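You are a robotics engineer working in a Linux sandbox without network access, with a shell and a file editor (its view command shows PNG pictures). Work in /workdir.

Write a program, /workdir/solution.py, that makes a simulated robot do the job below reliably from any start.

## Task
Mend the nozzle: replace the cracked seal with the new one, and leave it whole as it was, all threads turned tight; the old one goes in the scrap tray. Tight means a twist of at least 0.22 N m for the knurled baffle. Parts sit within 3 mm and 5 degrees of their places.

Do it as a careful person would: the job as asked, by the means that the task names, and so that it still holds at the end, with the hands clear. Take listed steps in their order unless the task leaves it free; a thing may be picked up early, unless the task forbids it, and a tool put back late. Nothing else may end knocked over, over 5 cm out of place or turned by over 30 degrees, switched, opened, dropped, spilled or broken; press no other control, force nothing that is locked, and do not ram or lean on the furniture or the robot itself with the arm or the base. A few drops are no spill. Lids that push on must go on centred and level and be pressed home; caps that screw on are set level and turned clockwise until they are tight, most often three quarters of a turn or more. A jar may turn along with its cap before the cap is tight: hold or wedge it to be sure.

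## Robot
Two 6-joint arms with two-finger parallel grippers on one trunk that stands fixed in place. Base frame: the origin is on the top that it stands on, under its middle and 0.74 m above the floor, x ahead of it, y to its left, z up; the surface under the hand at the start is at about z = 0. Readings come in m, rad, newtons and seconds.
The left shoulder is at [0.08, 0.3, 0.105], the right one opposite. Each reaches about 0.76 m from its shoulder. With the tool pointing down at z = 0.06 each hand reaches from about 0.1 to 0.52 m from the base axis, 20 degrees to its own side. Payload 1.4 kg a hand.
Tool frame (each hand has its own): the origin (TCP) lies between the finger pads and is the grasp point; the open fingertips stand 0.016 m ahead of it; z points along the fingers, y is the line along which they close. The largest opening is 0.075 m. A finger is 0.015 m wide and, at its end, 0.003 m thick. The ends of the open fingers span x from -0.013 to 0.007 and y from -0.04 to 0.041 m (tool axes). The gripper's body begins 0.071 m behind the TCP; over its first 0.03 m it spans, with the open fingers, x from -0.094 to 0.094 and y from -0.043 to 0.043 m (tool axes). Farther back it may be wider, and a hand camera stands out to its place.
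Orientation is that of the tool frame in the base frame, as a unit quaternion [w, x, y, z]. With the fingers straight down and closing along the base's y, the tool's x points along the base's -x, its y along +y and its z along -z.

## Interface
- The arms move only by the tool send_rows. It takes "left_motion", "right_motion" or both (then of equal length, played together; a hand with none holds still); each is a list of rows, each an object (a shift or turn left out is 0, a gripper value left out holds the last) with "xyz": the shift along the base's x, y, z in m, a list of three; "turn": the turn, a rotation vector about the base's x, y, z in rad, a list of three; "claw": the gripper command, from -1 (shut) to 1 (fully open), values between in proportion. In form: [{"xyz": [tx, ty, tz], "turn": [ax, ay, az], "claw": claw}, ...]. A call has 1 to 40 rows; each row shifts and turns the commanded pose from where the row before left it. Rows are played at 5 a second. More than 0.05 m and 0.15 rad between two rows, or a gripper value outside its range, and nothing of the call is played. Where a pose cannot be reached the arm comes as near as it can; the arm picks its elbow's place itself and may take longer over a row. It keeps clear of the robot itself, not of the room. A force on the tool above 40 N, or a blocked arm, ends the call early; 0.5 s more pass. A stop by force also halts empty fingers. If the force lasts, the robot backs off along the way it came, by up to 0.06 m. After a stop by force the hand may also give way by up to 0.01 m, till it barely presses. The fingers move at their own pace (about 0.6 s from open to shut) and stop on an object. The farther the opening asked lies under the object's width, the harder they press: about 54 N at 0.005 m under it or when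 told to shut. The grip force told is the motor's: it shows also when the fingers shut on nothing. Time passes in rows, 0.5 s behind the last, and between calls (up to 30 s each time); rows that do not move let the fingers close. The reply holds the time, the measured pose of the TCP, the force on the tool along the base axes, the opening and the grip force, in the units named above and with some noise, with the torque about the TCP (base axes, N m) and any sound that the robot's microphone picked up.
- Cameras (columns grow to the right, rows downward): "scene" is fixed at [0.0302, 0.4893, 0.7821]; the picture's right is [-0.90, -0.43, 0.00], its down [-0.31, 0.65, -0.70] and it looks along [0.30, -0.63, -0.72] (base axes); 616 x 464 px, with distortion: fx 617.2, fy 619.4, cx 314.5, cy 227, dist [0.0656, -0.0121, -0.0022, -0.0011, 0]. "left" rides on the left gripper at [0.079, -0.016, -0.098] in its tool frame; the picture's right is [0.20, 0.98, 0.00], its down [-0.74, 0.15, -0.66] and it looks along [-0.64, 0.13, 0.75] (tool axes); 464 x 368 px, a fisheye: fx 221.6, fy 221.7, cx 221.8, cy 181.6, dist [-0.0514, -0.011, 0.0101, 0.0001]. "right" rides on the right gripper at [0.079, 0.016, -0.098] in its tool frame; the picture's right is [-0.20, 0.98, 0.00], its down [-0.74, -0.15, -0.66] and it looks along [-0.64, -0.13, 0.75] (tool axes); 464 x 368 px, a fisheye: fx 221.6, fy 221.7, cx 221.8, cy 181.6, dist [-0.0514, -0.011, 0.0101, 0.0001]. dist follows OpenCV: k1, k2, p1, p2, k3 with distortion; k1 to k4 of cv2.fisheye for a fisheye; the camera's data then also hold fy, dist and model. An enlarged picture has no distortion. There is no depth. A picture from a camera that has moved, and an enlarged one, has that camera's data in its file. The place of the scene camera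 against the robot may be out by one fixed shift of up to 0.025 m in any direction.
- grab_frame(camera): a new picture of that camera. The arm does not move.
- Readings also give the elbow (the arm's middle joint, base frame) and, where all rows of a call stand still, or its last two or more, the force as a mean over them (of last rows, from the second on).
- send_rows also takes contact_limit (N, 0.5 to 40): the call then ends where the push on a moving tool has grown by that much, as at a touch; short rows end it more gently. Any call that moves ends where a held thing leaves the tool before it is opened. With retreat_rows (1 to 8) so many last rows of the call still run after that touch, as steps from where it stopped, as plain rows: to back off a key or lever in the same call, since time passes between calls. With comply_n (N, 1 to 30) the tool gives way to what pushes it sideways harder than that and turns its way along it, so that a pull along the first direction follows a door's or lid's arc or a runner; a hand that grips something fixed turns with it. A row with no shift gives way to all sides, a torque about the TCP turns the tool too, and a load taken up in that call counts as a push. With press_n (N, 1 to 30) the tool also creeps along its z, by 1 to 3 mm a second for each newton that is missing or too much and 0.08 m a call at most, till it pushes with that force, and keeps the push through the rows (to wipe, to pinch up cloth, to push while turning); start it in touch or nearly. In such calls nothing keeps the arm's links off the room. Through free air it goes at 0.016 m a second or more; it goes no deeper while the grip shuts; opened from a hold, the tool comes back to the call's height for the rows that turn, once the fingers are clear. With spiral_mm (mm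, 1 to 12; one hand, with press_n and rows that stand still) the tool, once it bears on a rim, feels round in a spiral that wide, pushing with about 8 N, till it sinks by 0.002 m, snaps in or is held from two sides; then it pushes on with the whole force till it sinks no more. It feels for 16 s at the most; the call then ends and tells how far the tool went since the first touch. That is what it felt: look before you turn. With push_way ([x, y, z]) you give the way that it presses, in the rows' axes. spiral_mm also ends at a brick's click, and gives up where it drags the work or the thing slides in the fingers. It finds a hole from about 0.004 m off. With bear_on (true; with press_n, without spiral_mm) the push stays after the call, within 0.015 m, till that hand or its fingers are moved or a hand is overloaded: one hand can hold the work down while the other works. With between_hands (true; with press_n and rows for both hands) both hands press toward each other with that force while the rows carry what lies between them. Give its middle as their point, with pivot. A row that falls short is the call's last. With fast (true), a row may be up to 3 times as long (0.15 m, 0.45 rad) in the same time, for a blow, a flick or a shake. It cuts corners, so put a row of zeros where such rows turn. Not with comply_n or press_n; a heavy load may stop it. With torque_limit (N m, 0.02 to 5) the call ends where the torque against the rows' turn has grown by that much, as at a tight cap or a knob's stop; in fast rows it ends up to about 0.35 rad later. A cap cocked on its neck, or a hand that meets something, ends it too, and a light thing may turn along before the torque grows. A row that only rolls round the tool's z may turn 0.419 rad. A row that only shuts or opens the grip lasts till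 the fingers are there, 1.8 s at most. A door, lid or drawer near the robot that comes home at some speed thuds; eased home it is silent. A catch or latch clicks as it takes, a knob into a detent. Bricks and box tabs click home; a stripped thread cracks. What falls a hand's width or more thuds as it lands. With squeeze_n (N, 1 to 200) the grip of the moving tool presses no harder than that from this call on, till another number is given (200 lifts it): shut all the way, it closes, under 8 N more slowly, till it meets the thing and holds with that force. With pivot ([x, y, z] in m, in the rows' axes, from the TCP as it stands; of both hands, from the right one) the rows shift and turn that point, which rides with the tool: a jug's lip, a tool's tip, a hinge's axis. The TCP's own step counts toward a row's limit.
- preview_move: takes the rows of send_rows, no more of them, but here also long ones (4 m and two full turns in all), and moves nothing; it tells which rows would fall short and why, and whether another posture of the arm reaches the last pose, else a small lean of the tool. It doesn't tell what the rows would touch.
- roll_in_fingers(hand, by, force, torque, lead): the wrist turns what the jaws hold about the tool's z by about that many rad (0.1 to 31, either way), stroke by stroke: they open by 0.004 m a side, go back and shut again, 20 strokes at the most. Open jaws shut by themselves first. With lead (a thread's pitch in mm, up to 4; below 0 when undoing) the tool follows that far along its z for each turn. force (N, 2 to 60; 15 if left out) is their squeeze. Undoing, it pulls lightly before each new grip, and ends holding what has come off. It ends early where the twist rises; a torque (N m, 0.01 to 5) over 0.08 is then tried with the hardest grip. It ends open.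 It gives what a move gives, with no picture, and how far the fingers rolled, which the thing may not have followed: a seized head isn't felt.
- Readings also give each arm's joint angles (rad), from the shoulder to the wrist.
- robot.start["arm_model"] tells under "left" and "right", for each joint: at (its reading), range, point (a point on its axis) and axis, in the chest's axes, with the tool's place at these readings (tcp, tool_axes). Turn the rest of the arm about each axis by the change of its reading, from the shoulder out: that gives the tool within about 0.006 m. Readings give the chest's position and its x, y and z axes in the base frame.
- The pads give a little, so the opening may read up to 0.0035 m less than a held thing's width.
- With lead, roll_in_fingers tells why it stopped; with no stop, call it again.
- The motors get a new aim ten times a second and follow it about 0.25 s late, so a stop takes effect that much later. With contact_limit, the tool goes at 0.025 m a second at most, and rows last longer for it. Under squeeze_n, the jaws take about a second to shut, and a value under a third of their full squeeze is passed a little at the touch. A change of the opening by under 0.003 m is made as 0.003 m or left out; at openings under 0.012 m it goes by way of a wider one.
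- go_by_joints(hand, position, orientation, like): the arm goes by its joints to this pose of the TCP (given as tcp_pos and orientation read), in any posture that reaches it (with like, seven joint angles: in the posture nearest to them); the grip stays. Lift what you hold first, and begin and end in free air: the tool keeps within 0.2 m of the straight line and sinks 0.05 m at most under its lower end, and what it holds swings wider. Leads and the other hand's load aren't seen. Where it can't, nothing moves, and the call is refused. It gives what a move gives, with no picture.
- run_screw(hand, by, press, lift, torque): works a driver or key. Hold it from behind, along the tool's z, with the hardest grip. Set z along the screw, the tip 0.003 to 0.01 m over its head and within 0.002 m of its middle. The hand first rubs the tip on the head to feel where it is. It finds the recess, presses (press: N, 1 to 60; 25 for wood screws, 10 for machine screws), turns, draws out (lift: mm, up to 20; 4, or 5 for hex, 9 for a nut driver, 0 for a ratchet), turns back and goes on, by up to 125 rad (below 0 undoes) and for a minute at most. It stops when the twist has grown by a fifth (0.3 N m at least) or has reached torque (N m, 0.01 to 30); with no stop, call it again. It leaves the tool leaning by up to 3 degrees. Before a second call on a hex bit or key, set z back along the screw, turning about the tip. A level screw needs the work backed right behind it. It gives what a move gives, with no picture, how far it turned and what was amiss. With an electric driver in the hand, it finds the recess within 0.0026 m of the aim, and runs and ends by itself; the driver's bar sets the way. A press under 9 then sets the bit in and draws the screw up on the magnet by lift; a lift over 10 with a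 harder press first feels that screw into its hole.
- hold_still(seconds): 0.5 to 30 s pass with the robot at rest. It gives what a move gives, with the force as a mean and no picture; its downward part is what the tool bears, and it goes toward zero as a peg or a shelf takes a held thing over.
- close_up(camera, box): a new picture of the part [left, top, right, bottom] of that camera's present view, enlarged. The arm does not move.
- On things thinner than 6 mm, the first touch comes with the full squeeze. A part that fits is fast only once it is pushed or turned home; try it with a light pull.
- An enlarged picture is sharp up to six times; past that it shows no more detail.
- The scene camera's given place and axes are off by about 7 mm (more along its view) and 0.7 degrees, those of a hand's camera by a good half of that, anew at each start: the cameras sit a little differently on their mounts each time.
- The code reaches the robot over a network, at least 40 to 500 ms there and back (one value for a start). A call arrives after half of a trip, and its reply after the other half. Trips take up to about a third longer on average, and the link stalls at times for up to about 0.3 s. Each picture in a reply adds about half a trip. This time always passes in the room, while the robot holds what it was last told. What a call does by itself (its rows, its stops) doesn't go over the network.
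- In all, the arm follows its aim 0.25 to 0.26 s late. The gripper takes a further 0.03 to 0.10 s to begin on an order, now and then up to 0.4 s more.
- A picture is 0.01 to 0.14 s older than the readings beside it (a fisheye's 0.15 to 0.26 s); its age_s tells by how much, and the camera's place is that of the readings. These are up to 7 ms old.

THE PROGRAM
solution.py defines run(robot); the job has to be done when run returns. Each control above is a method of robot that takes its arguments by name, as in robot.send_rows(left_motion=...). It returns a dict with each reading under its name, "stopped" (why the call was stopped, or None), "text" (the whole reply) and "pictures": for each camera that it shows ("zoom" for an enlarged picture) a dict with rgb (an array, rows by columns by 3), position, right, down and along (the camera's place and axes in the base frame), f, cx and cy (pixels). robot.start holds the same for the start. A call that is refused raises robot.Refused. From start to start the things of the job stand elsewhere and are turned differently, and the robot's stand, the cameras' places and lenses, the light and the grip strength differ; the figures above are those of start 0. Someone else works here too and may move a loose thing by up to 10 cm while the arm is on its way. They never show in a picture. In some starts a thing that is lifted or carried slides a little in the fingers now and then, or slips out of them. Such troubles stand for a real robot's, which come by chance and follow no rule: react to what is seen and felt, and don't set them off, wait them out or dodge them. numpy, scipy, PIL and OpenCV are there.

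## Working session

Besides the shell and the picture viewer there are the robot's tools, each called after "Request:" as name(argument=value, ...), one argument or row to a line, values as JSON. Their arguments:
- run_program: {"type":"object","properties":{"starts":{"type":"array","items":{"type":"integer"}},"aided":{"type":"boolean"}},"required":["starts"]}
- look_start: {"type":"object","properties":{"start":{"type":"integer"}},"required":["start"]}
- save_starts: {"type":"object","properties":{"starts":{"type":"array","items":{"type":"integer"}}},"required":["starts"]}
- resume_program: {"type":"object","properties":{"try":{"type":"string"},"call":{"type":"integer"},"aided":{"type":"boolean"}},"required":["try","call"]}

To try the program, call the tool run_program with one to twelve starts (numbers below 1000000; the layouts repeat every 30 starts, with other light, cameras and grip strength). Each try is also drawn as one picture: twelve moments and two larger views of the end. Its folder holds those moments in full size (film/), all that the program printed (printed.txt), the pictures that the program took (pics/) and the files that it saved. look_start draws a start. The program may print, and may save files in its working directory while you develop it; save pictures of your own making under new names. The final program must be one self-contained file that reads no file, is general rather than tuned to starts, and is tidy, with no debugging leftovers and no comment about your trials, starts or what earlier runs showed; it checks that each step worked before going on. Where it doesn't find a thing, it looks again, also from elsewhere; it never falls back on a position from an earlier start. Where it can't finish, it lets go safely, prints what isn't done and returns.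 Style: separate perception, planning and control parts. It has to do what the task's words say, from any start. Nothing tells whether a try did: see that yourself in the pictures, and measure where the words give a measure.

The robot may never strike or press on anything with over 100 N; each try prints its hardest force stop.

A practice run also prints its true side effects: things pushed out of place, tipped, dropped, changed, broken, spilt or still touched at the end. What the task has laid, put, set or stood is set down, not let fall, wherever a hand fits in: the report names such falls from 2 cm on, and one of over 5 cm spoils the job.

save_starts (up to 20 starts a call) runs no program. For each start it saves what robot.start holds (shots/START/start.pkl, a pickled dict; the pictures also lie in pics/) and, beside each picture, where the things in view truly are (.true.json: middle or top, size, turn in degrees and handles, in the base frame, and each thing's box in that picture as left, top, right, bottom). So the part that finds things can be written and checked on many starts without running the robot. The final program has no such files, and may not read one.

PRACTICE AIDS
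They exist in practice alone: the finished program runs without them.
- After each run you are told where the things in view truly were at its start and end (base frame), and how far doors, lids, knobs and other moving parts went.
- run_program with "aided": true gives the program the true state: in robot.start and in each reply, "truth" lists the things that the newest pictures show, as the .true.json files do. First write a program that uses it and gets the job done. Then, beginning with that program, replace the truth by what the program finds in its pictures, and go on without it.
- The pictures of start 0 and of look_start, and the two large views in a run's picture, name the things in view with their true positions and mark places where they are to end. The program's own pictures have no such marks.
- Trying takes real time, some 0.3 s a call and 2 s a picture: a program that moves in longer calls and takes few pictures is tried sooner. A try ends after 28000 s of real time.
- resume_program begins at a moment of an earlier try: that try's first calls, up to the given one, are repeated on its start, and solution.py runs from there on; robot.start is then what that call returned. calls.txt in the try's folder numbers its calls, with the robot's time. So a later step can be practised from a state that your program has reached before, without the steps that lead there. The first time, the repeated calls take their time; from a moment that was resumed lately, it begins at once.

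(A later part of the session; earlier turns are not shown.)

```bash
cd /workdir; cut -c13- runs/015_start17/dev.txt | sed 's/  */ /g'; cut -c13- runs/015_start10/dev.txt | sed 's/  */ /g' | tail -30
```

```text
 --- 0.22 1 1
 over [-1.3 1.8 0.2 0.3 0.4 -0.5] dq [-0.12 -0.04 0.11 0.36 0.18 0.29]
 down [ 0.3 -1. 1.2 -0.2 -0.1 -0.2] dq [-0. 0.03 -0.32 0.08 0.01 0.12]
 c0 [ 0.3 0.1 -0.8 -0.1 -0.1 0.2] dq [ 0.06 -0.08 0.14 -0.21 0.01 -0.11]
 c1 [ 0.3 0.1 -0.7 -0.1 -0.1 0.2] dq [ 0.06 -0.08 0.14 -0.21 0.01 -0.11]
 c2 [ 0.6 -0.5 0.1 -0.2 0. 0.2] dq [ 0.17 0.03 -0.03 -0.09 0.12 -0.11]
 c3 [-0.4 -0.9 -0.1 -0.1 -0.1 -0.2] dq [-0.23 0.03 -0.03 -0.09 0.01 -0.11]
 c4 [ 0.5 -0.6 0. -0.1 -0.1 0.1] dq [-0. 0.03 -0.03 -0.09 0.01 -0.11]
 rest [ 0.5 -0.6 0. -0.1 -0.1 0.1] dq [-0. 0.03 -0.03 -0.09 0.01 -0.11]
 rest [ 0.5 -0.6 0. -0.1 -0.1 0.1] dq [-0. 0.03 -0.03 -0.09 0.01 -0.11]
 --- 0.22 4 1
 over [-1.2 1.9 3.2 0.6 0.2 -0.1] dq [-0.12 0.13 -0.69 1.16 0.01 -0.11]
 down [-0.1 0.1 -0.7 0.2 0.1 0.2] dq [ 0.06 0.15 0.08 0.02 0.12 -0.11]
 c0 [-0. 0.4 -1.1 0. 0.2 0.2] dq [ 0.06 -0.08 0.26 -0.21 0.12 0. ]
 c1 [ 0.3 0.3 -0.8 -0.1 0.1 0.2] dq [ 0.17 -0.08 0.26 -0.21 0.12 0. ]
 c2 [-0.2 -2. 0.8 -0.3 -0.1 -0.3] dq [-0.23 0.03 -0.32 -0.21 0.01 0.12]
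 c3 [ 0.4 0.1 -0.2 -0.2 0. -0.1] dq [ 0.06 -0.14 0.14 -0.21 0.12 0.12]
 c4 [ 0.4 0.1 -0.2 -0.2 0. -0.1] dq [ 0.06 -0.14 0.14 -0.21 0.12 0.12]
 rest [ 0.4 0.1 -0.2 -0.2 0. -0.1] dq [ 0.06 -0.14 0.14 -0.21 0.12 0.12]
 rest [ 0.3 0.3 -0.2 -0.2 0. -0.1] dq [ 0.06 -0.14 0.26 -0.21 0.12 0.12]
 --- 0.22 1 0.5
 over [-1.6 1.9 1.9 0.7 0.2 -0.3] dq [-0.23 0.13 -0.41 0.99 0.01 0.12]
 down [-0. -0.4 0.3 -0.1 -0.1 -0.1] dq [-0. -0.08 -0.03 0.02 0.01 0. ]
 c0 [-0. -0.6 0.2 -0.1 -0.1 -0.1] dq [-0.12 0.03 -0.03 -0.09 0.01 0. ]
 c1 [ 0.2 -0.1 -0.1 -0.1 -0.1 -0.1] dq [-0. -0.08 0.08 -0.09 0.01 0. ]
 c2 [ 0.2 -0.1 -0.1 -0.1 -0.1 -0.1] dq [-0. -0.08 0.08 -0.09 0.01 0. ]
 c3 [ 0.8 0.2 -0.4 -0. 0. 0.2] dq [ 0.17 0.03 0.08 -0.09 0.01 0. ]
 c4 [ 0.8 0.2 -0.5 -0. 0. 0.2] dq [ 0.17 0.03 0.08 -0.09 0.01 0. ]
 rest [ 0.8 0.2 -0.5 -0. 0. 0.2] dq [ 0.17 0.03 0.08 -0.09 0.01 0. ]
 rest [ 0.8 0.2 -0.5 -0. 0. 0.2] dq [ 0.17 0.03 0.08 -0.09 0.01 0. ]
 --- 0.3 1 1
 over [-1.6 2.9 2.6 0.3 0.4 0.3] dq [ 0.06 -0.28 -0.11 0.87 0.18 -0.17]
 down [-0.3 -1.5 0.5 -0.1 0.2 0.1] dq [-0. 0.18 -0.45 0.18 0.18 -0.11]
 c0 [ 0. 0.2 -2.2 0.2 0.1 0.1] dq [ 0.06 0.18 0.35 -0.22 0.12 0. ]
 c1 [-0.2 -1.1 -1.2 -0.2 0. -0.1] dq [-0. 0.12 0.06 -0.22 0.12 0. ]
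 c2 [ 0.8 -0.7 0.7 -0.4 -0. 0.1] dq [ 0.06 -0.11 -0.05 -0.22 0.12 0.12]
 c3 [-0.2 -1. 0.4 -0.3 -0.1 -0.2] dq [-0.12 -0.11 -0.05 -0.22 0.01 0. ]
 c4 [0.1 0.7 0.1 0.1 0.1 0.1] dq [ 0.06 -0.11 0.06 0.07 0.01 0. ]
 rest [-0. 0.5 0. 0. 0. -0.1] dq [-0. -0.11 0.06 0.07 0.01 0.12]
 rest [-0. 0.5 0.1 0.1 -0.1 -0.1] dq [-0. -0.11 0.06 0.07 -0.11 0.12]
 --- 0.3 4 1
 over [-3.7 3.3 0.9 0.7 0.2 -0.6] dq [-0.52 -0.39 0.29 0.7 0.01 0.17]
 down [ 1.4 -0.5 1.4 -0.1 -0.1 0.1] dq [ 0.17 0.12 -0.57 0.35 0.01 0.12]
 c0 [ 0. -0.1 -0.9 0. 0. -0.2] dq [ 0.06 0.12 0.18 -0.16 0.01 0.12]
 c1 [ 0.2 -0.2 -0.9 0. 0. -0.1] dq [ 0.06 0.12 0.06 -0.16 0.01 0.12]
 c2 [ 0.5 -1. -0.1 -0.1 -0.1 -0.1] dq [-0. 0.12 -0.16 -0.05 0.01 0. ]
 c3 [ 0.5 -0.8 -0.1 -0.1 -0.1 -0.1] dq [-0. 0.12 -0.16 -0.16 0.01 0. ]
 c4 [ 0.1 -0.8 0.1 -0.1 -0.1 -0.1] dq [-0. 0.12 -0.05 -0.05 0.01 -0.11]
 rest [ 0.1 -0.8 0.1 -0.1 -0.1 -0.1] dq [-0. 0.01 -0.05 -0.05 0.01 -0.11]
 rest [-0.1 -0.9 0.1 -0.1 -0.1 -0.1] dq [-0. 0.01 -0.05 -0.05 0.01 -0.11]
 --- 0.3 1 0.5
 over [-2.9 2.6 2.3 0.6 0.5 -0.2] dq [-0.23 0.01 -0.4 1.16 0.3 0. ]
 down [-0.3 -1.3 -0.6 -0.1 0.3 -0.2] dq [-0. 0.18 -0.16 -0.05 0.3 0.12]
 c0 [-0.5 -0.7 -2.1 -0.1 0.2 -0.1] dq [-0. 0.12 0.35 -0.45 0.18 0. ]
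 c1 [ 0. -1. -1.3 -0.1 0.2 -0.1] dq [ 0.06 0.12 0.18 -0.34 0.18 0. ]
 c2 [ 0.4 -0.9 -1. -0.1 0.2 0.1] dq [ 0.06 0.12 0.18 -0.34 0.18 0. ]
 c3 [ 0.3 -0.7 -0.3 -0.3 0. 0.1] dq [ 0.06 -0.11 0.18 -0.34 0.18 0. ]
 c4 [-0.1 -1.2 0.6 -0.3 0. -0.1] dq [-0. -0.11 -0.05 -0.16 0.18 0.12]
 rest [-0. -1.1 0.7 -0.3 0. -0.1] dq [-0. -0.11 -0.05 -0.16 0.12 0.12]
 rest [ 0. -1.2 0.8 -0.3 0. -0.1] dq [-0. -0.11 -0.16 -0.16 0.12 0.12]
 --- 0.3 1 1
 over [-0.9 1.6 2. 0.4 0.3 0.2] dq [ 0. -0.01 -0.23 0.66 0.13 -0.11]
 down [-0.7 -1.1 -0.9 -0.2 0. -0.1] dq [-0.11 -0.01 0.11 -0.26 0.13 -0.17]
 c0 [ 0.2 -0.5 -1.2 -0.1 0.1 0.2] dq [ 0.06 -0.01 0.28 -0.49 0.13 -0.11]
 c1 [-0. -0.7 -1. -0.2 0. 0.1] dq [ 0. -0.01 0.11 -0.26 0.13 -0.11]
 c2 [ 0.1 0. -0.4 -0.1 0.1 0.1] dq [ 0.06 -0.01 0.11 -0.2 0.13 0. ]
 c3 [ 0.4 -0.1 0.3 -0.2 0. -0.1] dq [ 0.06 -0.01 -0. 0.03 0.13 0.12]
 c4 [ 0.5 -0.1 0.3 -0.1 0.1 0.1] dq [ 0.06 -0.01 -0. 0.03 0.13 0.12]
 rest [ 0. -0.3 0.4 -0.1 0.1 -0.1] dq [ 0.06 -0.01 -0. -0.09 0.13 0.12]
 rest [ 0. -0.3 0.4 -0.1 0.1 -0.1] dq [ 0.06 -0.01 -0. -0.09 0.13 0.12]
 --- 0.3 4 1
 over [-1.6 4.8 1.4 0.5 0.3 -0.1] dq [ 0.06 -0.59 0.57 0.55 0.01 0.12]
 down [-0.9 0.1 0. 0.3 0.1 -0.4] dq [-0.23 0.11 -0.12 0.2 0.01 0.17]
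 c0 [ 0.2 -0.3 -1.2 -0. -0. -0.2] dq [ 0. 0.11 0.23 -0.26 0.01 0.17]
 c1 [ 0.2 -0.3 -0.9 -0.1 -0.1 -0.2] dq [ 0. -0.01 0.23 -0.26 0.01 0.12]
 c2 [ 0.3 -0.3 -0.7 -0.1 -0.1 -0.2] dq [ 0. -0.01 0.11 -0.26 0.01 0.12]
 c3 [ 0.9 -0.4 0.5 -0.3 -0.1 0.1] dq [ 0.06 -0.01 -0.12 -0.09 0.01 0.12]
 c4 [ 0.6 -0.5 0.5 -0.3 -0.1 -0.1] dq [ 0.06 -0.12 -0. -0.2 0.01 0.12]
 rest [ 0.6 -0.5 0.6 -0.3 -0.1 -0.1] dq [ 0.06 -0.12 -0. -0.2 0.01 0.12]
 rest [ 0.6 -0.5 0.6 -0.3 -0.1 -0.1] dq [ 0.06 -0.12 -0. -0.2 0.01 0.12]
 --- 0.3 1 0.5
 over [-0.9 3.9 2.6 -0. -0. -0.1] dq [ 0.17 -0.81 0.46 0.43 0.01 0.17]
 down [-0.5 -0.2 -1.2 -0.1 -0.1 -0.2] dq [-0.11 -0.12 0.4 -0.49 0.01 0.17]
 c0 [-0.1 -0.1 -1.9 0.1 0.1 -0.2] dq [ 0. 0.11 0.4 -0.37 0.01 0.17]
 c1 [ 0.9 -1.5 -0.9 -0.2 -0.1 -0.2] dq [ 0.06 0.16 -0. -0.37 0.01 0.17]
 c2 [ 0.5 -1.4 -1. -0.2 -0.1 -0.2] dq [ 0. 0.16 -0. -0.37 0.01 0.12]
 c3 [ 0.7 -0.7 -0.5 -0.1 0.1 0.1] dq [ 0.17 0.16 -0.18 -0.09 0.13 0.12]
 c4 [ 0. -0.1 -0.4 0. 0.2 -0.1] dq [ 0.06 0.11 -0. -0.09 0.13 0.12]
 rest [ 0. -0.3 -0.3 -0.1 0.1 -0.1] dq [ 0.06 0.11 -0. -0.09 0.13 0.12]
 rest [ 0. -0.3 -0.3 -0.1 0.1 -0.1] dq [ 0.06 0.11 -0. -0.09 0.13 0.12]
```

```bash
cd /workdir && ls && wc -l src/*.py dev/*.py && cat src/a_geometry.py src/b_shapes.py src/c_fit.py
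```

```text
__pycache__
dev
mk.sh
pics
runs
shots
solution.py
src
start0
tmp
   112 src/a_geometry.py
   123 src/b_shapes.py
   140 src/c_fit.py
    91 src/d_search.py
   104 src/e_things.py
   171 src/f_reach.py
   166 src/g_plan.py
   124 src/h_arm.py
   160 src/i_eyes.py
   241 src/j_job.py
    54 dev/base.py
    24 dev/calib.py
    23 dev/e1.py
    10 dev/e2.py
    18 dev/e3.py
    17 dev/e4.py
    11 dev/e5.py
    25 dev/e6.py
    44 dev/e7.py
    26 dev/e8.py
    12 dev/kin.py
    23 dev/lib.py
    11 dev/mix.py
     6 dev/pics.py
    22 dev/shapes.py
    13 dev/t1.py
    15 dev/t2.py
   118 dev/vis.py
    72 dev/wrap.py
  1976 total
"""Replace the cracked seal of a fog nozzle with the new one and put the nozzle together again."""
import itertools

import cv2
import numpy as np
from scipy.spatial import ConvexHull
from scipy.spatial.transform import Rotation

# ======================================================================================
# Geometry: poses are 4 x 4 matrices, lengths are in metres and angles in radians
# ======================================================================================

MM = 0.001
DEG = np.pi / 180
X, Y, Z = np.eye(3)


def unit(v):
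    return v / (np.linalg.norm(v, axis=-1, keepdims=True) + 1e-12)


def rot(vector):
    return cv2.Rodrigues(np.asarray(vector, float))[0]


def rotvec(R):
    return Rotation.from_matrix(R).as_rotvec()


def pose(R=np.eye(3), p=(0, 0, 0)):
    T = np.eye(4)
    T[:3, :3], T[:3, 3] = R, p
    return T


def shift(x=0.0, y=0.0, z=0.0):
    return pose(p=(x, y, z))


def upright(p, yaw=0.0):
    return pose(rot(Z * yaw), p)


def inv(T):
    return pose(T[:3, :3].T, -T[:3, :3].T @ T[:3, 3])


def apply(T, points):
    return np.asarray(points) @ T[:3, :3].T + T[:3, 3]


def twist(x):
    return pose(rot(x[3:]), x[:3])


def untwist(T):
    return np.r_[T[:3, 3], rotvec(T[:3, :3])]


def gap_between(T, goal):
    """Shift and turn, in the outer frame's axes, that lead from one pose to another."""
    return np.r_[goal[:3, 3] - T[:3, 3], rotvec(goal[:3, :3] @ T[:3, :3].T)]


def blend(T, goal, share):
    d = gap_between(T, goal) * share
    return pose(rot(d[3:]) @ T[:3, :3], T[:3, 3] + d[:3])


def nearest_rotation(M):
    U, _, Vt = np.linalg.svd(M)
    return U @ Vt


def wrap(angle):
    return (angle + np.pi) % (2 * np.pi) - np.pi


def heading(v):
    return np.arctan2(v[1], v[0])


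def tilt_of(T):
    return np.arccos(np.clip(T[2, 2], -1, 1))


def apart(a, b):
    """Distance between two points, seen from above."""
    return float(np.hypot(a[0] - b[0], a[1] - b[1]))


def jacobian(function, size, step=1e-5):
    base = function(np.zeros(size))
    return np.stack([(function(d * step) - base) / step for d in np.eye(size)], -1)


FINGERS_DOWN = pose(np.diag([-1.0, 1.0, -1.0]))


def hand_at(p, yaw, lean=0.0):
    """Tool pose with the fingers down and the camera looking along yaw; they lean that way too."""
    return upright(p, yaw) @ pose(rot(-Y * lean)) @ FINGERS_DOWN


def polar(centre, radius, bearing, z=0.0):
    return np.array([centre[0] + radius * np.cos(bearing), centre[1] + radius * np.sin(bearing), z])


def yaw_of_hand(T):
    return heading(-T[:3, 0])


# ======================================================================================
# Perception, part 1: the shapes of things
# ======================================================================================

# How the colour on the inner side of an outline differs from that on its outer side.
ANY = (0, 0, 0)
DARK = (-0.577, -0.577, -0.577)
LIGHT = (0.577, 0.577, 0.577)
RED = (1, -0.8, -0.2)
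ORANGE = (0.7, 0, -0.7)
GOLD = (0.4, 0.4, -0.8)
GREEN = (-0.9, 0.9, 0)
BROWN = (0.7, -0.1, -1)


def edge_points(centre, tangent, radius, outward, cue, shown=True):
    """Rows of: centre (3), tangent (3), rounding radius, outward way (3), colour cue (3), shown."""
    n = len(centre)
    tangent, outward, cue = (np.broadcast_to(v, (n, 3)) for v in (tangent, outward, cue))
    return np.c_[centre, tangent, np.full(n, radius), outward, cue, np.broadcast_to(shown, n)]


def edge(a, b, outward, cue, n, radius=0.0, shown=True):
    a, b = np.array(a, float), np.array(b, float)
    along = (np.arange(n)[:, None] + 0.5) / n
    return edge_points(a + along * (b - a), unit(b - a), radius, outward, cue, shown)


def slab_span(start, way, low, high):
    way = np.where(abs(way) < 1e-9, 1e-9, way)
    a, b = (np.asarray(low) - start) / way, (np.asarray(high) - start) / way
    return np.minimum(a, b), np.maximum(a, b)


def behind_box(eye, points, low, high):
    enter, leave = slab_span(eye, points - eye, low, high)
    return np.minimum(leave.min(1), 1) > np.maximum(enter.max(1), 0)


def behind_tube(eye, points, radius, bore, low, high):
    way = points - eye
    a, b, c = (way[:, :2] ** 2).sum(1) + 1e-15, way[:, :2] @ eye[:2], eye[:2] @ eye[:2]
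    square = b * b - a * (c - radius ** 2)
    root = np.sqrt(np.maximum(square, 0))
    enter, leave = slab_span(eye[2], way[:, 2], low, high)
    enter = np.maximum(np.maximum((-b - root) / a, enter), 0)
    leave = np.minimum(np.minimum((-b + root) / a, leave), 1)
    widest = np.maximum(*(a * t * t + 2 * b * t + c for t in (enter, leave)))
    return (square > 0) & (leave > enter) & (widest > bore ** 2)


class Lathe:
    """A round body. Its profile lists corners (radius in mm, height in mm, cue or None), from the
    bottom of the bore round the outside to the top of the bore. A corner with a colour cue is looked
    for where it bounds the body, one with the cue ANY also where it shows as a crease."""

    def __init__(self, profile, z=0.0, n=56):
        self.corners = np.array([c[:2] for c in profile], float) * MM + [0, z]
        self.cues = [c[2] for c in profile]
        self.n = n

    def outline(self, eye):
        corners, rows = self.corners, [np.zeros((0, 14))]
        side = unit(np.roll(corners, -1, 0) - corners)
        normal = np.c_[side[:, 1], -side[:, 0]]
        angle = heading(eye) + (np.arange(self.n) + 0.5) * 2 * np.pi / self.n
        radial = np.c_[np.cos(angle), np.sin(angle), 0 * angle]
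        tangent = np.c_[-radial[:, 1], radial[:, 0], 0 * angle]
        for i, ((r, z), cue) in enumerate(zip(corners, self.cues)):
            if cue is None:
                continue
            circle = radial * r + Z * z
            before, after = (radial * normal[k, 0] + Z * normal[k, 1] for k in (i - 1, i))
            facing_before, facing_after = (((eye - circle) * n).sum(1) for n in (before, after))
            outward = unit(before * abs(facing_after)[:, None] + after * abs(facing_before)[:, None])
            shown = np.maximum(facing_before, facing_after) > 0 if cue == ANY else facing_before * facing_after < 0
            rows.append(edge_points(circle, tangent, 0, outward, cue, shown))
            if i + 1 < len(corners) and self.cues[i + 1] and normal[i, 0] > 0.9:
                r1, z1 = corners[i + 1]
                cosine = (r - (eye[2] - z) * normal[i, 1] / normal[i, 0]) / np.hypot(*eye[:2])
                for sign in (-1, 1):
                    out = rot(Z * (heading(eye) + sign * np.arccos(np.clip(cosine, -1, 1))))[:, 0]
                    rows.append(edge(out * r + Z * z, out * r1 + Z * z1, out, cue,
                                     int((z1 - z) / 0.0026) + 1, shown=abs(cosine) < 1))
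        return np.vstack(rows)

    def hides(self, eye, points, grow=-0.4 * MM):
        hidden = np.zeros(len(points), bool)
        bore = min(self.corners[0, 0], self.corners[-1, 0])
        bottom, top = self.corners[:, 1].min() - grow, self.corners[:, 1].max() + grow
        for (r0, z0), (r1, z1) in zip(self.corners[:-1], self.corners[1:]):
            if z1 - z0 > 0.5 * MM:
                radius = (min(r0, r1) if grow < 0 else max(r0, r1)) + grow
                hidden |= behind_tube(eye, points, radius, bore - grow if bore else 0,
                                      max(z0 - max(grow, 0), bottom), min(z1 + max(grow, 0), top))
        return hidden


class Shape:
    """Round bodies and straight edges whose outline can be looked for, and boxes that hide some."""

    def __init__(self, lathes=(), edges=(), boxes=()):
        self.lathes, self.edges, self.boxes = list(lathes), list(edges), boxes

    def outline(self, eye):
        """Points, tangents, outward normals, cues, visibility and owner (index of the lathe)."""
        groups = [lathe.outline(eye) for lathe in self.lathes] + self.edges
        owner = np.repeat(np.arange(len(groups)), [len(g) for g in groups])
        rows = np.vstack(groups)
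        normal = unit(np.cross(rows[:, 3:6], rows[:, :3] - eye))
        normal *= np.where((normal * rows[:, 7:10]).sum(1) < 0, -1, 1)[:, None]
        points = rows[:, :3] + rows[:, 6:7] * normal
        return points, rows[:, 3:6], normal, rows[:, 10:13], (rows[:, 13] > 0) & ~self.hides(eye, points), owner

    def hides(self, eye, points, grow=-0.4 * MM):
        hidden = np.zeros(len(points), bool)
        for lathe in self.lathes:
            hidden |= lathe.hides(eye, points, grow)
        for low, high in self.boxes:
            hidden |= behind_box(eye, points, low, high)
        return hidden


# ======================================================================================
# Perception, part 2: fitting outlines to pictures
# ======================================================================================

class View:
    """A picture with its lens and pose. Points are given in the camera's frame (right, down, along)."""

    def __init__(self, picture):
        self.lens = picture
        self.rgb = picture["rgb"]
        self.height, self.width = self.rgb.shape[:2]
        axes = np.c_[picture["right"], picture["down"], picture["along"]]
        self.pose = pose(nearest_rotation(axes), picture["position"])
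        self.smooth = cv2.GaussianBlur(self.rgb.astype(np.float32), (0, 0), 0.7)
        self.level = max(float(np.median(self.smooth)), 30.0)
        self.blocked = np.zeros(self.rgb.shape[:2], np.uint8)

    def pixels(self, points):
        x, y, z = np.moveaxis(np.asarray(points), -1, 0)
        k = self.lens.get("dist")
        if self.lens.get("model") == "fisheye":
            r = np.hypot(x, y) + 1e-12
            t = np.minimum(np.arctan2(r, z), 1.5)
            t = t * (1 + k[0] * t ** 2 + k[1] * t ** 4 + k[2] * t ** 6 + k[3] * t ** 8)
            u, v = t * x / r, t * y / r
        else:
            u, v = (np.clip(w / np.maximum(z, 1e-3), -3, 3) for w in (x, y))
            if k is not None:
                r2 = np.minimum(u * u + v * v, 1.5)
                gain = 1 + k[0] * r2 + k[1] * r2 ** 2 + k[4] * r2 ** 3
                u, v = (u * gain + 2 * k[2] * u * v + k[3] * (r2 + 2 * u * u),
                        v * gain + k[2] * (r2 + 2 * v * v) + 2 * k[3] * u * v)
        f = self.lens["f"]
        return np.stack([self.lens["cx"] + f * u, self.lens["cy"] + self.lens.get("fy", f) * v], -1)

    def shows(self, uv):
        u, v = np.moveaxis(uv, -1, 0)
        inside = (u > 3) & (v > 3) & (u < self.width - 4) & (v < self.height - 4)
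        return inside & (self.blocked[np.where(inside, v, 0).astype(int), np.where(inside, u, 0).astype(int)] == 0)

    def colours(self, uv):
        flat = uv.astype(np.float32).reshape(len(uv), -1, 2)
        found = cv2.remap(self.smooth, flat[..., 0], flat[..., 1], cv2.INTER_LINEAR, borderMode=cv2.BORDER_REPLICATE)
        return found.reshape(*uv.shape[:-1], 3)

    def block(self, points):
        """Leave out of account what lies within this outline, given in the base frame."""
        points = apply(inv(self.pose), points)
        corners = [self.pixels(np.linspace(a, b, 6)) for a, b in zip(points, np.roll(points, -1, 0))]
        polygon = [np.vstack(corners).round().astype(np.int32)]
        cv2.fillPoly(self.blocked, polygon, 1)
        cv2.polylines(self.blocked, polygon, True, 1, 7)


def project_outline(view, T, points, tangent, normal):
    uv = view.pixels(apply(T, points))
    along = unit(view.pixels(apply(T, points + tangent * 1e-4)) - uv)
    across = np.c_[along[:, 1], -along[:, 0]]
    across *= np.sign(((view.pixels(apply(T, points + normal * 1e-4)) - uv) * across).sum(1))[:, None]
    return uv, along, across


def contrast(view, inner, outer, cue):
    """How well the step between two colours suits the cue."""
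    step = (inner - outer) / ((inner + outer).mean(-1, keepdims=True) / 4 + view.level / 2)
    return np.where(cue.any(-1), (step * cue).sum(-1), np.linalg.norm(step, axis=-1))


def trace_edges(view, uv, along, across, cue, reach):
    """For each point, the distance (pixels) to the likeliest edge across it, and that edge's weight."""
    steps = np.arange(-reach - 1.5, reach + 1.51, 0.5)
    grid = (uv[:, None, None] + across[:, None, None] * steps[:, None, None]
            + along[:, None, None] * np.array([-1.5, 0, 1.5])[:, None])
    colour = view.colours(grid).mean(2)
    strength, steps = contrast(view, colour[:, :-4], colour[:, 4:], cue[:, None]), steps[2:-2]
    left, mid, right = strength[:, :-2], strength[:, 1:-1], strength[:, 2:]
    peak = (mid >= left) & (mid > right) & (mid > 0.05)
    merit = peak * np.sqrt(np.clip(mid, 0, 0.6)) * np.exp(-0.5 * (steps[1:-1] / reach) ** 2)
    best = np.arange(len(uv)), merit.argmax(1)
    found = merit[best] > 0
    bend = np.minimum(left[best] - 2 * mid[best] + right[best], -1e-9)
    offset = steps[1:-1][best[1]] + 0.25 * (left[best] - right[best]) / bend
    return np.where(found, offset, 0), np.where(found, np.minimum(mid[best] / 0.2, 1), 0)


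class Fit:
    """The place of a shape that suits both the picture and what was expected.

    spread is the covariance, or the standard deviations, of the expected place in the shape's frame.
    Edges are looked for within reach of where they lie at the start. cover lists other shapes, with
    their places, that may hide this one."""

    def __init__(self, view, shape, expected, spread, reach=3 * MM, start=None, cover=()):
        prior = np.linalg.inv(spread) if np.ndim(spread) == 2 else np.diag(np.array(spread) ** -2.0)
        place = expected if start is None else start
        widest = reach * view.lens["f"] / np.linalg.norm(place[:3, 3] - view.pose[:3, 3])
        for band in [*np.geomspace(max(widest, 3), 2, 3 + int(np.log2(max(widest, 3) / 3))).round(), 2]:
            T = inv(view.pose) @ place
            points, tangent, normal, cue, shown, self.owner = shape.outline(inv(T)[:3, 3])
            for other, at in cover:
                shown &= ~other.hides((inv(at) @ view.pose)[:3, 3], apply(inv(at) @ place, points), 1.5 * MM)
            uv, along, across = project_outline(view, T, points, tangent, normal)
            shown &= view.shows(uv)
            offset, weight = trace_edges(view, uv, along, across, cue, band)
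            weight = weight * shown
            J = jacobian(lambda d: (view.pixels(apply(T @ twist(d), points)) * across).sum(1), 6)
            away, step = untwist(inv(expected) @ place), np.zeros(6)
            for cut in band * np.array([1.2, 0.8, 0.6, 0.6]):
                w = weight * np.clip(1 - ((offset - J @ step) / cut) ** 2, 0, 1) ** 2 / max(1, band / 3) ** 2
                self.information = J.T @ (J * w[:, None])
                step = np.linalg.solve(self.information + prior, J.T @ (w * offset) - prior @ away)
            place = place @ twist(step)
        self.place, self.in_camera, self.shown, self.uv = place, inv(view.pose) @ place, shown, uv
        self.support = weight * (abs(offset - J @ step) < 1)
        self.score = self.support.sum() / max(shown.sum(), 30)

    def score_of(self, index):
        """The share of one round body's visible outline that the picture bears out."""
        own = self.owner == index
        return self.support[own].sum() / max(self.shown[own].sum(), 10)


def best_of(fits, enough):
    """The best of these fits; they are only worked out until one is good enough."""
    best = None
    for fit in fits:
        if best is None or fit.score > best.score:
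            best = fit
        if best.score > enough:
            break
    return best


def fit_around(view, shape, expected, spread, step, rings=1, enough=0.75, cover=()):
    """The best fit from a grid of starts round the expected place."""
    grid = sorted(itertools.product(range(-rings, rings + 1), repeat=2), key=lambda cell: np.hypot(*cell))
    starts = (expected @ shift(i * step, j * step) for i, j in grid)
    return best_of((Fit(view, shape, expected, spread, 0.8 * step, start, cover) for start in starts), enough)
```

```bash
cd /workdir && cat src/d_search.py src/e_things.py src/f_reach.py
```

```text
# ======================================================================================
# Perception, part 3: where on the table something might be
# ======================================================================================

CELL = 0.003
TABLE = np.mgrid[-0.12:0.72:CELL, -0.72:0.45:CELL, 0:1][..., 0].transpose(1, 2, 0)


def balanced(view):
    """Hue, saturation and value, with the picture's greys made neutral."""
    colours = view.smooth[::3, ::3].reshape(-1, 3)
    greys = colours[(colours.min(1) > 15) & (colours.min(1) > 0.6 * colours.max(1))]
    grey = np.median(greys, 0) if len(greys) else np.full(3, view.level, np.float32)
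    return np.moveaxis(cv2.cvtColor(view.smooth / grey, cv2.COLOR_RGB2HSV), -1, 0)


def tinted(hue, width, saturation):
    def likeness(view):
        h, s, v = balanced(view)
        return np.exp(-(((h - hue + 180) % 360 - 180) / width) ** 2) * np.clip(4 * s / saturation - 2, 0, 1) * (v > 0.15)
    return likeness


def black(view):
    _, s, v = balanced(view)
    return np.clip((0.65 - v) / 0.2, 0, 1) * (s < 0.35)


def rough(view):
    """High where there are edges, low on the bare table."""
    grey = np.log(cv2.GaussianBlur(view.smooth.max(-1), (0, 0), 0.8) + view.level / 4)
    slope = np.hypot(cv2.Sobel(grey, -1, 1, 0), cv2.Sobel(grey, -1, 0, 1)) / 8
    return np.clip((slope - 0.015) / 0.03, 0, 1)


def from_above(view, picture, height):
    """A picture's values on the TABLE grid lifted to this height, and where they are known."""
    points = apply(inv(view.pose), TABLE + Z * height)
    uv = view.pixels(points).astype(np.float32)
    seen = view.shows(uv) & (points[..., 2] > 0.55 * np.linalg.norm(points, axis=-1))
    return cv2.remap(picture.astype(np.float32), uv[..., 0], uv[..., 1], cv2.INTER_LINEAR) * seen, seen


def disc_mean(values, inner, outer):
    reach = int(outer / CELL) + 1
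    distance = np.hypot(*np.mgrid[-reach:reach + 1, -reach:reach + 1]) * CELL
    kernel = ((distance >= inner) & (distance <= outer)).astype(np.float32)
    return cv2.filter2D(values, -1, kernel / kernel.sum())


def likely_places(view, thing, weight, count=3):
    """Middles of patches that have the size and looks of a thing, the likeliest first."""
    radius = thing.radius
    values, _ = from_above(view, thing.likeness(view), thing.level)
    merit = disc_mean(values, 0, radius) - disc_mean(values, radius + 0.008, radius + 0.025)
    merit = np.where(merit > 0.12, merit, 0) * weight
    places = []
    while len(places) < count and merit.max() > 0:
        places.append(TABLE[np.unravel_index(merit.argmax(), merit.shape)])
        merit[np.linalg.norm(TABLE - places[-1], axis=-1) < 1.5 * radius] = 0
    return places


def paper(view):
    return np.clip((balanced(view)[2] - 1.1) / 0.2, 0, 1)


def find_board(views, width, lean, near):
    """The middle of the foot of a white board that leans away from the robot not far from this point
    (x points away), and how plainly its foot and sides show. A grid of places is tried, then a finer one."""
    foot, side = np.linspace(-0.45, 0.45, 14) * width, np.linspace(0.03, 0.22, 6)
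    rim = np.array([(0, y, 0, 0, 0, 1) for y in foot] + [(0, s * width / 2, z, 0, -s, 0) for s in (-1, 1) for z in side])
    pictures = [paper(view) for view in views]
    best, span, swing = upright(near), 0.36, 75 * DEG
    for step in (0.015, 0.003):
        cells = best[:3, 3] + np.mgrid[-span:span:step, -span:span:step, 0:1].reshape(3, -1).T * [1, 1, 0]
        found = []
        for yaw in heading(best[:3, 0]) + np.arange(-swing, swing, step / 0.2):
            merit, board = 0, pose(rot(Z * yaw) @ rot(Y * lean))
            pairs = np.stack([apply(board, rim[:, :3] + way * step * rim[:, 3:]) for way in (1, -1)], 1)
            for view, picture in zip(views, pictures):
                uv = view.pixels(apply(inv(view.pose), cells[:, None, None] + pairs))
                seen = view.shows(uv).all(-1)
                u, v = np.moveaxis((uv * seen[..., None, None]).round().astype(int), -1, 0)
                merit = merit + picture[v, u].sum(1) @ [1, -1]
            found.append((merit.max(), upright(cells[merit.argmax()], yaw)))
        strength, best = max(found, key=lambda entry: entry[0])
        span, swing = 1.5 * step, 1.5 * step / 0.2
    return best, strength / len(rim)


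# ======================================================================================
# Perception, part 4: the things of the job
# ======================================================================================

class Thing:
    """Something that is looked for: at first by a patch of its looks, with this radius and at this
    level over the table, then by its outline, which repeats after a turn by period."""

    def __init__(self, name, shape, likeness, radius, height, level, period=0.0):
        self.name, self.shape, self.likeness = name, shape, likeness
        self.radius, self.height, self.level, self.period = radius, height, level, period


class Part(Thing):
    """One round part of the stack. Its frame has its origin in the middle of its foot. seat is the
    foot's height in the nozzle, grip the height of the TCP over the foot, squeeze the grip's force
    and thread the last bit of the way to its seat, which it goes by being screwed."""

    def __init__(self, name, likeness, seat, grip, squeeze, profile, thread=0.0):
        radius, height = np.array([c[:2] for c in profile]).max(0) * MM
        super().__init__(name, Shape([Lathe(profile)]), likeness, radius, height, 0.75 * height)
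        self.seat, self.grip, self.squeeze, self.profile, self.thread = seat, grip, squeeze, profile, thread
        self.opening = min(2 * radius + 0.018, FULL_OPENING)


def seal_profile(cue):
    return [(15.65, 1, cue), (22.5, 0, cue), (22.5, 10, cue), (21.5, 11, cue), (15.65, 11, ANY)]


FULL_OPENING = 0.075
STEM_TOP, STUD_TOP, PITCH = 0.104, 0.118, 1.25 * MM
TRAY_SIZE, TRAY_FLOOR, TRAY_TAPER = np.array([0.13, 0.10, 0.03]), 0.004, 0.0035
LEAFLET_WIDTH, LEAFLET_LENGTH, LEAFLET_LEAN = 0.42, 0.3, 26 * DEG

OLD_SEAL = Part("cracked seal", tinted(29, 6, 0.4), 0.036, 0.018, 12, seal_profile(BROWN))
NEW_SEAL = Part("new seal", tinted(140, 20, 0.55), 0.036, 0.018, 12, seal_profile(GREEN))
FLOW_RING = Part("flow ring", black, 0.047, 0.018, 20, [
    (15.7, 1, DARK), (26, 0, DARK), (26, 12, DARK), (23, 15, DARK), (15.7, 15, DARK)])
SLEEVE = Part("pattern sleeve", tinted(17, 8, 0.7), 0.062, 0.026, 20, [
    (15.7, 0.8, ANY), (22, 0, ANY), (22, 9.8, None), (24.8, 9.8, ORANGE), (28.7, 13.8, ORANGE),
    (28.7, 29.9, ORANGE), (26.7, 32, ORANGE), (15.7, 32, ANY)])
TOOTHED_RING = Part("toothed ring", rough, 0.094, 0.018, 20, [
    (15.7, 1, ANY), (24, 0, ANY), (24, 8, None), (19.2, 8, None), (19.2, 12, ANY), (15.7, 12, ANY)])
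BAFFLE = Part("knurled baffle", tinted(39, 7, 0.65), 0.106, 0.018, 30, [
    (0, 0, None), (18.5, 0.3, GOLD), (18.5, 13.8, ANY), (16.5, 16, ANY), (0, 16, None)], thread=0.005)
WORN_STACK = [OLD_SEAL, FLOW_RING, SLEEVE, TOOTHED_RING, BAFFLE]
MENDED_STACK = [NEW_SEAL, FLOW_RING, SLEEVE, TOOTHED_RING, BAFFLE]

BODY = [(0, 4, None), (27.4, 4, None), (27.4, 12.5, None), (24, 12.5, None), (24, 36, None), (0, 36, None)]
STEM = [(0, 36, None), (15, 36, ANY), (15, 102, ANY), (13, 104, ANY), (3.9, 104, None), (3.9, 118, None),
        (0, 118, None)]


def nozzle_shape(stack):
    """The bolted plate, red bail, body and stem with these parts on it; x runs along the black grip."""
    edges = []
    for s in (-1, 1):
        edges += [edge((-0.068, s * 0.048, 0.002), (0.068, s * 0.048, 0.002), s * Y, DARK, 36, 0.002),
                  edge((s * 0.068, -0.048, 0.002), (s * 0.068, 0.048, 0.002), s * X, DARK, 26, 0.002),
                  edge((-0.06, -0.025, 0.0162), (-0.06, 0.025, 0.0162), s * X, RED, 14, 0.0047)]
        edges += [edge((-0.05, s * 0.033, 0.0176), (-0.01, s * 0.033, 0.023), q * Y, RED, 12, 0.0047)
                  for q in (-1, 1)]
    lathes = [Lathe(part.profile, part.seat) for part in stack] + [Lathe(BODY), Lathe(STEM)]
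    return Shape(lathes, edges, [((0.02, -0.012, 0.008), (0.113, 0.012, 0.033))])


def tray_shape():
    """The outer edges of the tray's rim and of its narrower foot."""
    edges = []
    for s, (z, inset) in itertools.product((-1, 1), ((0.0, TRAY_TAPER), (TRAY_SIZE[2], 0.0))):
        x, y = TRAY_SIZE[:2] / 2 - inset
        edges += [edge((0.012 - x, s * y, z), (x - 0.012, s * y, z), s * Y, RED, 24),
                  edge((s * x, 0.012 - y, z), (s * x, y - 0.012, z), s * X, RED, 18)]
    x, y = TRAY_SIZE[:2] / 2 - TRAY_TAPER - 0.5 * MM
    return Shape(edges=edges, boxes=[((-x, -y, 0.0), (x, y, TRAY_SIZE[2] - MM))])


NOZZLE = Thing("nozzle", nozzle_shape(WORN_STACK), SLEEVE.likeness, SLEEVE.radius, 0.122, 0.083, 2 * np.pi)
TRAY = Thing("scrap tray", tray_shape(), tinted(-2, 10, 0.65), 0.07, TRAY_SIZE[2], 0.015, np.pi)

# A finger's outline: (x, distance from its pad, z) in the tool frame.
FINGER = np.array([(-40, 1.45, -23.4), (-6.3, -0.14, 14.6), (6.5, 0.06, 16), (6.5, 2.9, 16),
                   (6.8, 7.6, -11.6), (7, 15, -30)]) * MM
FINGER_ROOT = np.array([(7, 36, -57), (-5, 0, -58), (-50, 0, -45)]) * MM


def beside(points, opening, side):
    return (points + Y * opening / 2) * [1, side, 1]


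def fingers_shape(opening):
    edges = []
    for s in (-1, 1):
        root, heel, tip, nail, knee, back = beside(FINGER, opening, s)
        edges += [edge(root, heel, -s * Y, DARK, 16), edge(heel, tip, -s * Y, DARK, 7)[:-1],
                  edge(tip, nail, X + Z, DARK, 5)[1:-1], edge(nail, knee, s * Y, DARK, 14),
                  edge(knee, back, s * Y, DARK, 10)]
    return Shape(edges=edges)


def corners(place, x, y, low, high):
    return apply(place, list(itertools.product((-x, x), (-y, y), (low, high))))


# ======================================================================================
# Planning, part 1: the arm's kinematics and reach
# ======================================================================================

TRAVEL_HEIGHT = 0.163
SWING_RADIUS = 0.26
FINGERTIPS = shift(z=0.016)


class Trouble(Exception):
    """A step did not work."""


class Chain:
    """The arm's kinematics, from the model in the first readings."""

    def __init__(self, start, side):
        model = start["arm_model"][side]
        chest = pose(np.array(start["chest axes"]).T, start["chest position"])
        self.used = [i for i, axis in enumerate(model["axis"]) if any(axis)]
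        self.home = np.array(model["at"])[self.used]
        self.range = np.array(model["range"])[self.used]
        self.points = apply(chest, np.array(model["point"])[self.used])
        self.axes = unit(np.array(model["axis"])[self.used]) @ chest[:3, :3].T
        self.tool = chest @ pose(nearest_rotation(np.array(model["tool_axes"]).T), model["tcp"])
        self.base = self.points[0]

    def forward(self, q):
        """The tool's pose, and each joint's point and axis."""
        T, points, axes = np.eye(4), [], []
        for point, axis, angle in zip(self.points, self.axes, q - self.home):
            points.append(apply(T, point))
            axes.append(T[:3, :3] @ axis)
            R = rot(axis * angle)
            T = T @ pose(R, point - R @ point)
        return T @ self.tool, np.array(points), np.array(axes)

    def tool_at(self, q):
        return self.forward(q)[0]

    def inverse(self, goal):
        """Joint angles for a pose (joint ranges aside), or None if the arm is too short."""
        q = self.home.copy()
        swing = wrap(heading(goal[:3, 3] - self.base) - heading(self.tool[:3, 3] - self.base))
        roll = wrap(yaw_of_hand(goal) - yaw_of_hand(self.tool) - swing)
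        q[0] += swing * np.sign(self.axes[0, 2])
        q[-1] += roll * np.sign(self.axes[-1, 2])
        for _ in range(40):
            T, points, axes = self.forward(q)
            error = gap_between(T, goal)
            if np.abs(error).max() < 2e-5:
                return q
            J = np.c_[np.cross(axes, T[:3, 3] - points), axes].T
            step = np.linalg.solve(J.T @ J + 1e-5 * np.eye(6), J.T @ error)
            q += step / max(1, np.abs(step).max() / 0.4)
        return None


class Calibration:
    """What the readings leave out, fitted to pictures: the joints' offsets, the camera's seat on the
    hand and the nozzle's place. The TCP's first reading sets the origin; slack counts as noise."""

    OFFSET, MOUNT, NOZZLE = slice(0, 6), slice(6, 12), slice(12, 16)
    SPREAD = np.r_[np.array([0.4, 0.7, 0.6, 2.5, 1.5, 2]) * DEG, [5 * MM] * 3, [0.35 * DEG] * 3, 0.03, 0.03, 1 * MM, 0.2]
    SLACK = 0.2 * DEG

    def __init__(self, chain, first_q, mount):
        self.chain, self.first_q, self.given_mount, self.first_nozzle = chain, first_q, mount, np.eye(4)
        self.state, self.covariance, self.sightings = np.zeros(16), np.diag(self.SPREAD ** 2), []

    def origin(self, offset):
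        return shift(*(self.chain.tool_at(self.first_q) - self.chain.tool_at(self.first_q + offset))[:3, 3])

    def tool(self, read, q, state=None):
        """The true pose of the tool at these readings."""
        offset = (self.state if state is None else state)[self.OFFSET]
        return self.origin(offset) @ self.chain.tool_at(q + offset) @ inv(self.chain.tool_at(q)) @ read

    def joints_for(self, goal):
        """The joint readings at which the tool truly has this pose, or None."""
        offset = self.state[self.OFFSET]
        q = self.chain.inverse(inv(self.origin(offset)) @ goal)
        return None if q is None else q - offset

    def mount(self, state=None):
        return twist((self.state if state is None else state)[self.MOUNT]) @ self.given_mount

    def nozzle(self, state=None):
        x, y, z, yaw = (self.state if state is None else state)[self.NOZZLE]
        return shift(x, y, z) @ self.first_nozzle @ pose(rot(Z * yaw))

    def fingers_seen(self, state, slack):
        return inv(self.mount(state))

    def nozzle_seen(self, read, q):
        """Where the nozzle lies in the camera's frame at these readings, by state and slack."""
        def predict(state, slack):
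            loose = self.chain.tool_at(q + slack) @ inv(self.chain.tool_at(q))
            return inv(self.tool(loose @ read, q + slack, state) @ self.mount(state)) @ self.nozzle(state)
        return predict

    def linearise(self, predict, about):
        """How a predicted pose changes with the state, and its covariance from slack."""
        J = jacobian(lambda d: untwist(inv(about) @ predict(self.state + d[6:], d[:6])), 22)
        return J[:, 6:], J[:, :6] @ J[:, :6].T * self.SLACK ** 2

    def expect(self, predict):
        """A predicted pose and its covariance."""
        T = predict(self.state, 0)
        J, slack = self.linearise(predict, T)
        return T, J @ self.covariance @ J.T + slack + 1e-10 * np.eye(6)

    def learn(self, predict, fit):
        self.sightings.append((predict, fit))
        for _ in range(3):
            A, b = np.diag(self.SPREAD ** -2), -self.state / self.SPREAD ** 2
            for function, seen in self.sightings:
                J, slack = self.linearise(function, seen.in_camera)
                weight = seen.information @ np.linalg.inv(np.eye(6) + slack @ seen.information)
                A += J.T @ weight @ J
                b -= J.T @ weight @ untwist(inv(seen.in_camera) @ function(self.state, 0))
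            self.covariance = np.linalg.inv(A)
            self.state = self.state + self.covariance @ b


class Reach:
    """Which true poses the hand can take, and its way between them."""

    def __init__(self, calibration):
        self.calibration, self.chain, self.base = calibration, calibration.chain, calibration.chain.base

    def bearing(self, T):
        return heading(T[:3, 3] - self.base)

    def distance(self, T):
        return apart(T[:3, 3], self.base)

    def allows(self, goal):
        q = self.calibration.joints_for(goal)
        return q is not None and np.all((q > self.chain.range[:, 0] + 0.02) & (q < self.chain.range[:, 1] - 0.02))

    def leaned(self, goal):
        """This pose, leaned outward about the fingertips as far as it takes to get there."""
        tips = goal @ FINGERTIPS
        across = rot(Z * self.bearing(goal)) @ -Y
        for lean in np.r_[0:12:1.5, 12:60:3] * DEG:
            leaned = pose(rot(across * lean) @ tips[:3, :3], tips[:3, 3]) @ inv(FINGERTIPS)
            if self.allows(leaned):
                return leaned
        raise Trouble("a place is out of the arm's reach")

    def raised(self, T):
        return self.leaned(shift(z=max(TRAVEL_HEIGHT - T[2, 3], 0)) @ T)

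    def drawn_in(self, T):
        if self.distance(T) < SWING_RADIUS:
            return T
        return self.leaned(hand_at(polar(self.base, SWING_RADIUS, self.bearing(T), T[2, 3]), yaw_of_hand(T)))

    def route(self, start, goal):
        """Poses that lead up, across above all that stands on the table, and down to the goal."""
        up, over = self.raised(start), self.raised(goal)
        far = abs(self.bearing(start) - self.bearing(goal)) > 0.35
        keys = [up, self.drawn_in(up), self.drawn_in(over), over] if far else [up, over]
        joints, path = [self.calibration.joints_for(key) for key in keys], [up]
        for first, last in zip(joints, joints[1:]):
            for q in np.linspace(first, last, int(np.ceil(np.abs(last - first).max() / 0.09)) + 1)[1:]:
                path.append(self.calibration.tool(self.chain.tool_at(q), q))
        return path + [goal]
```

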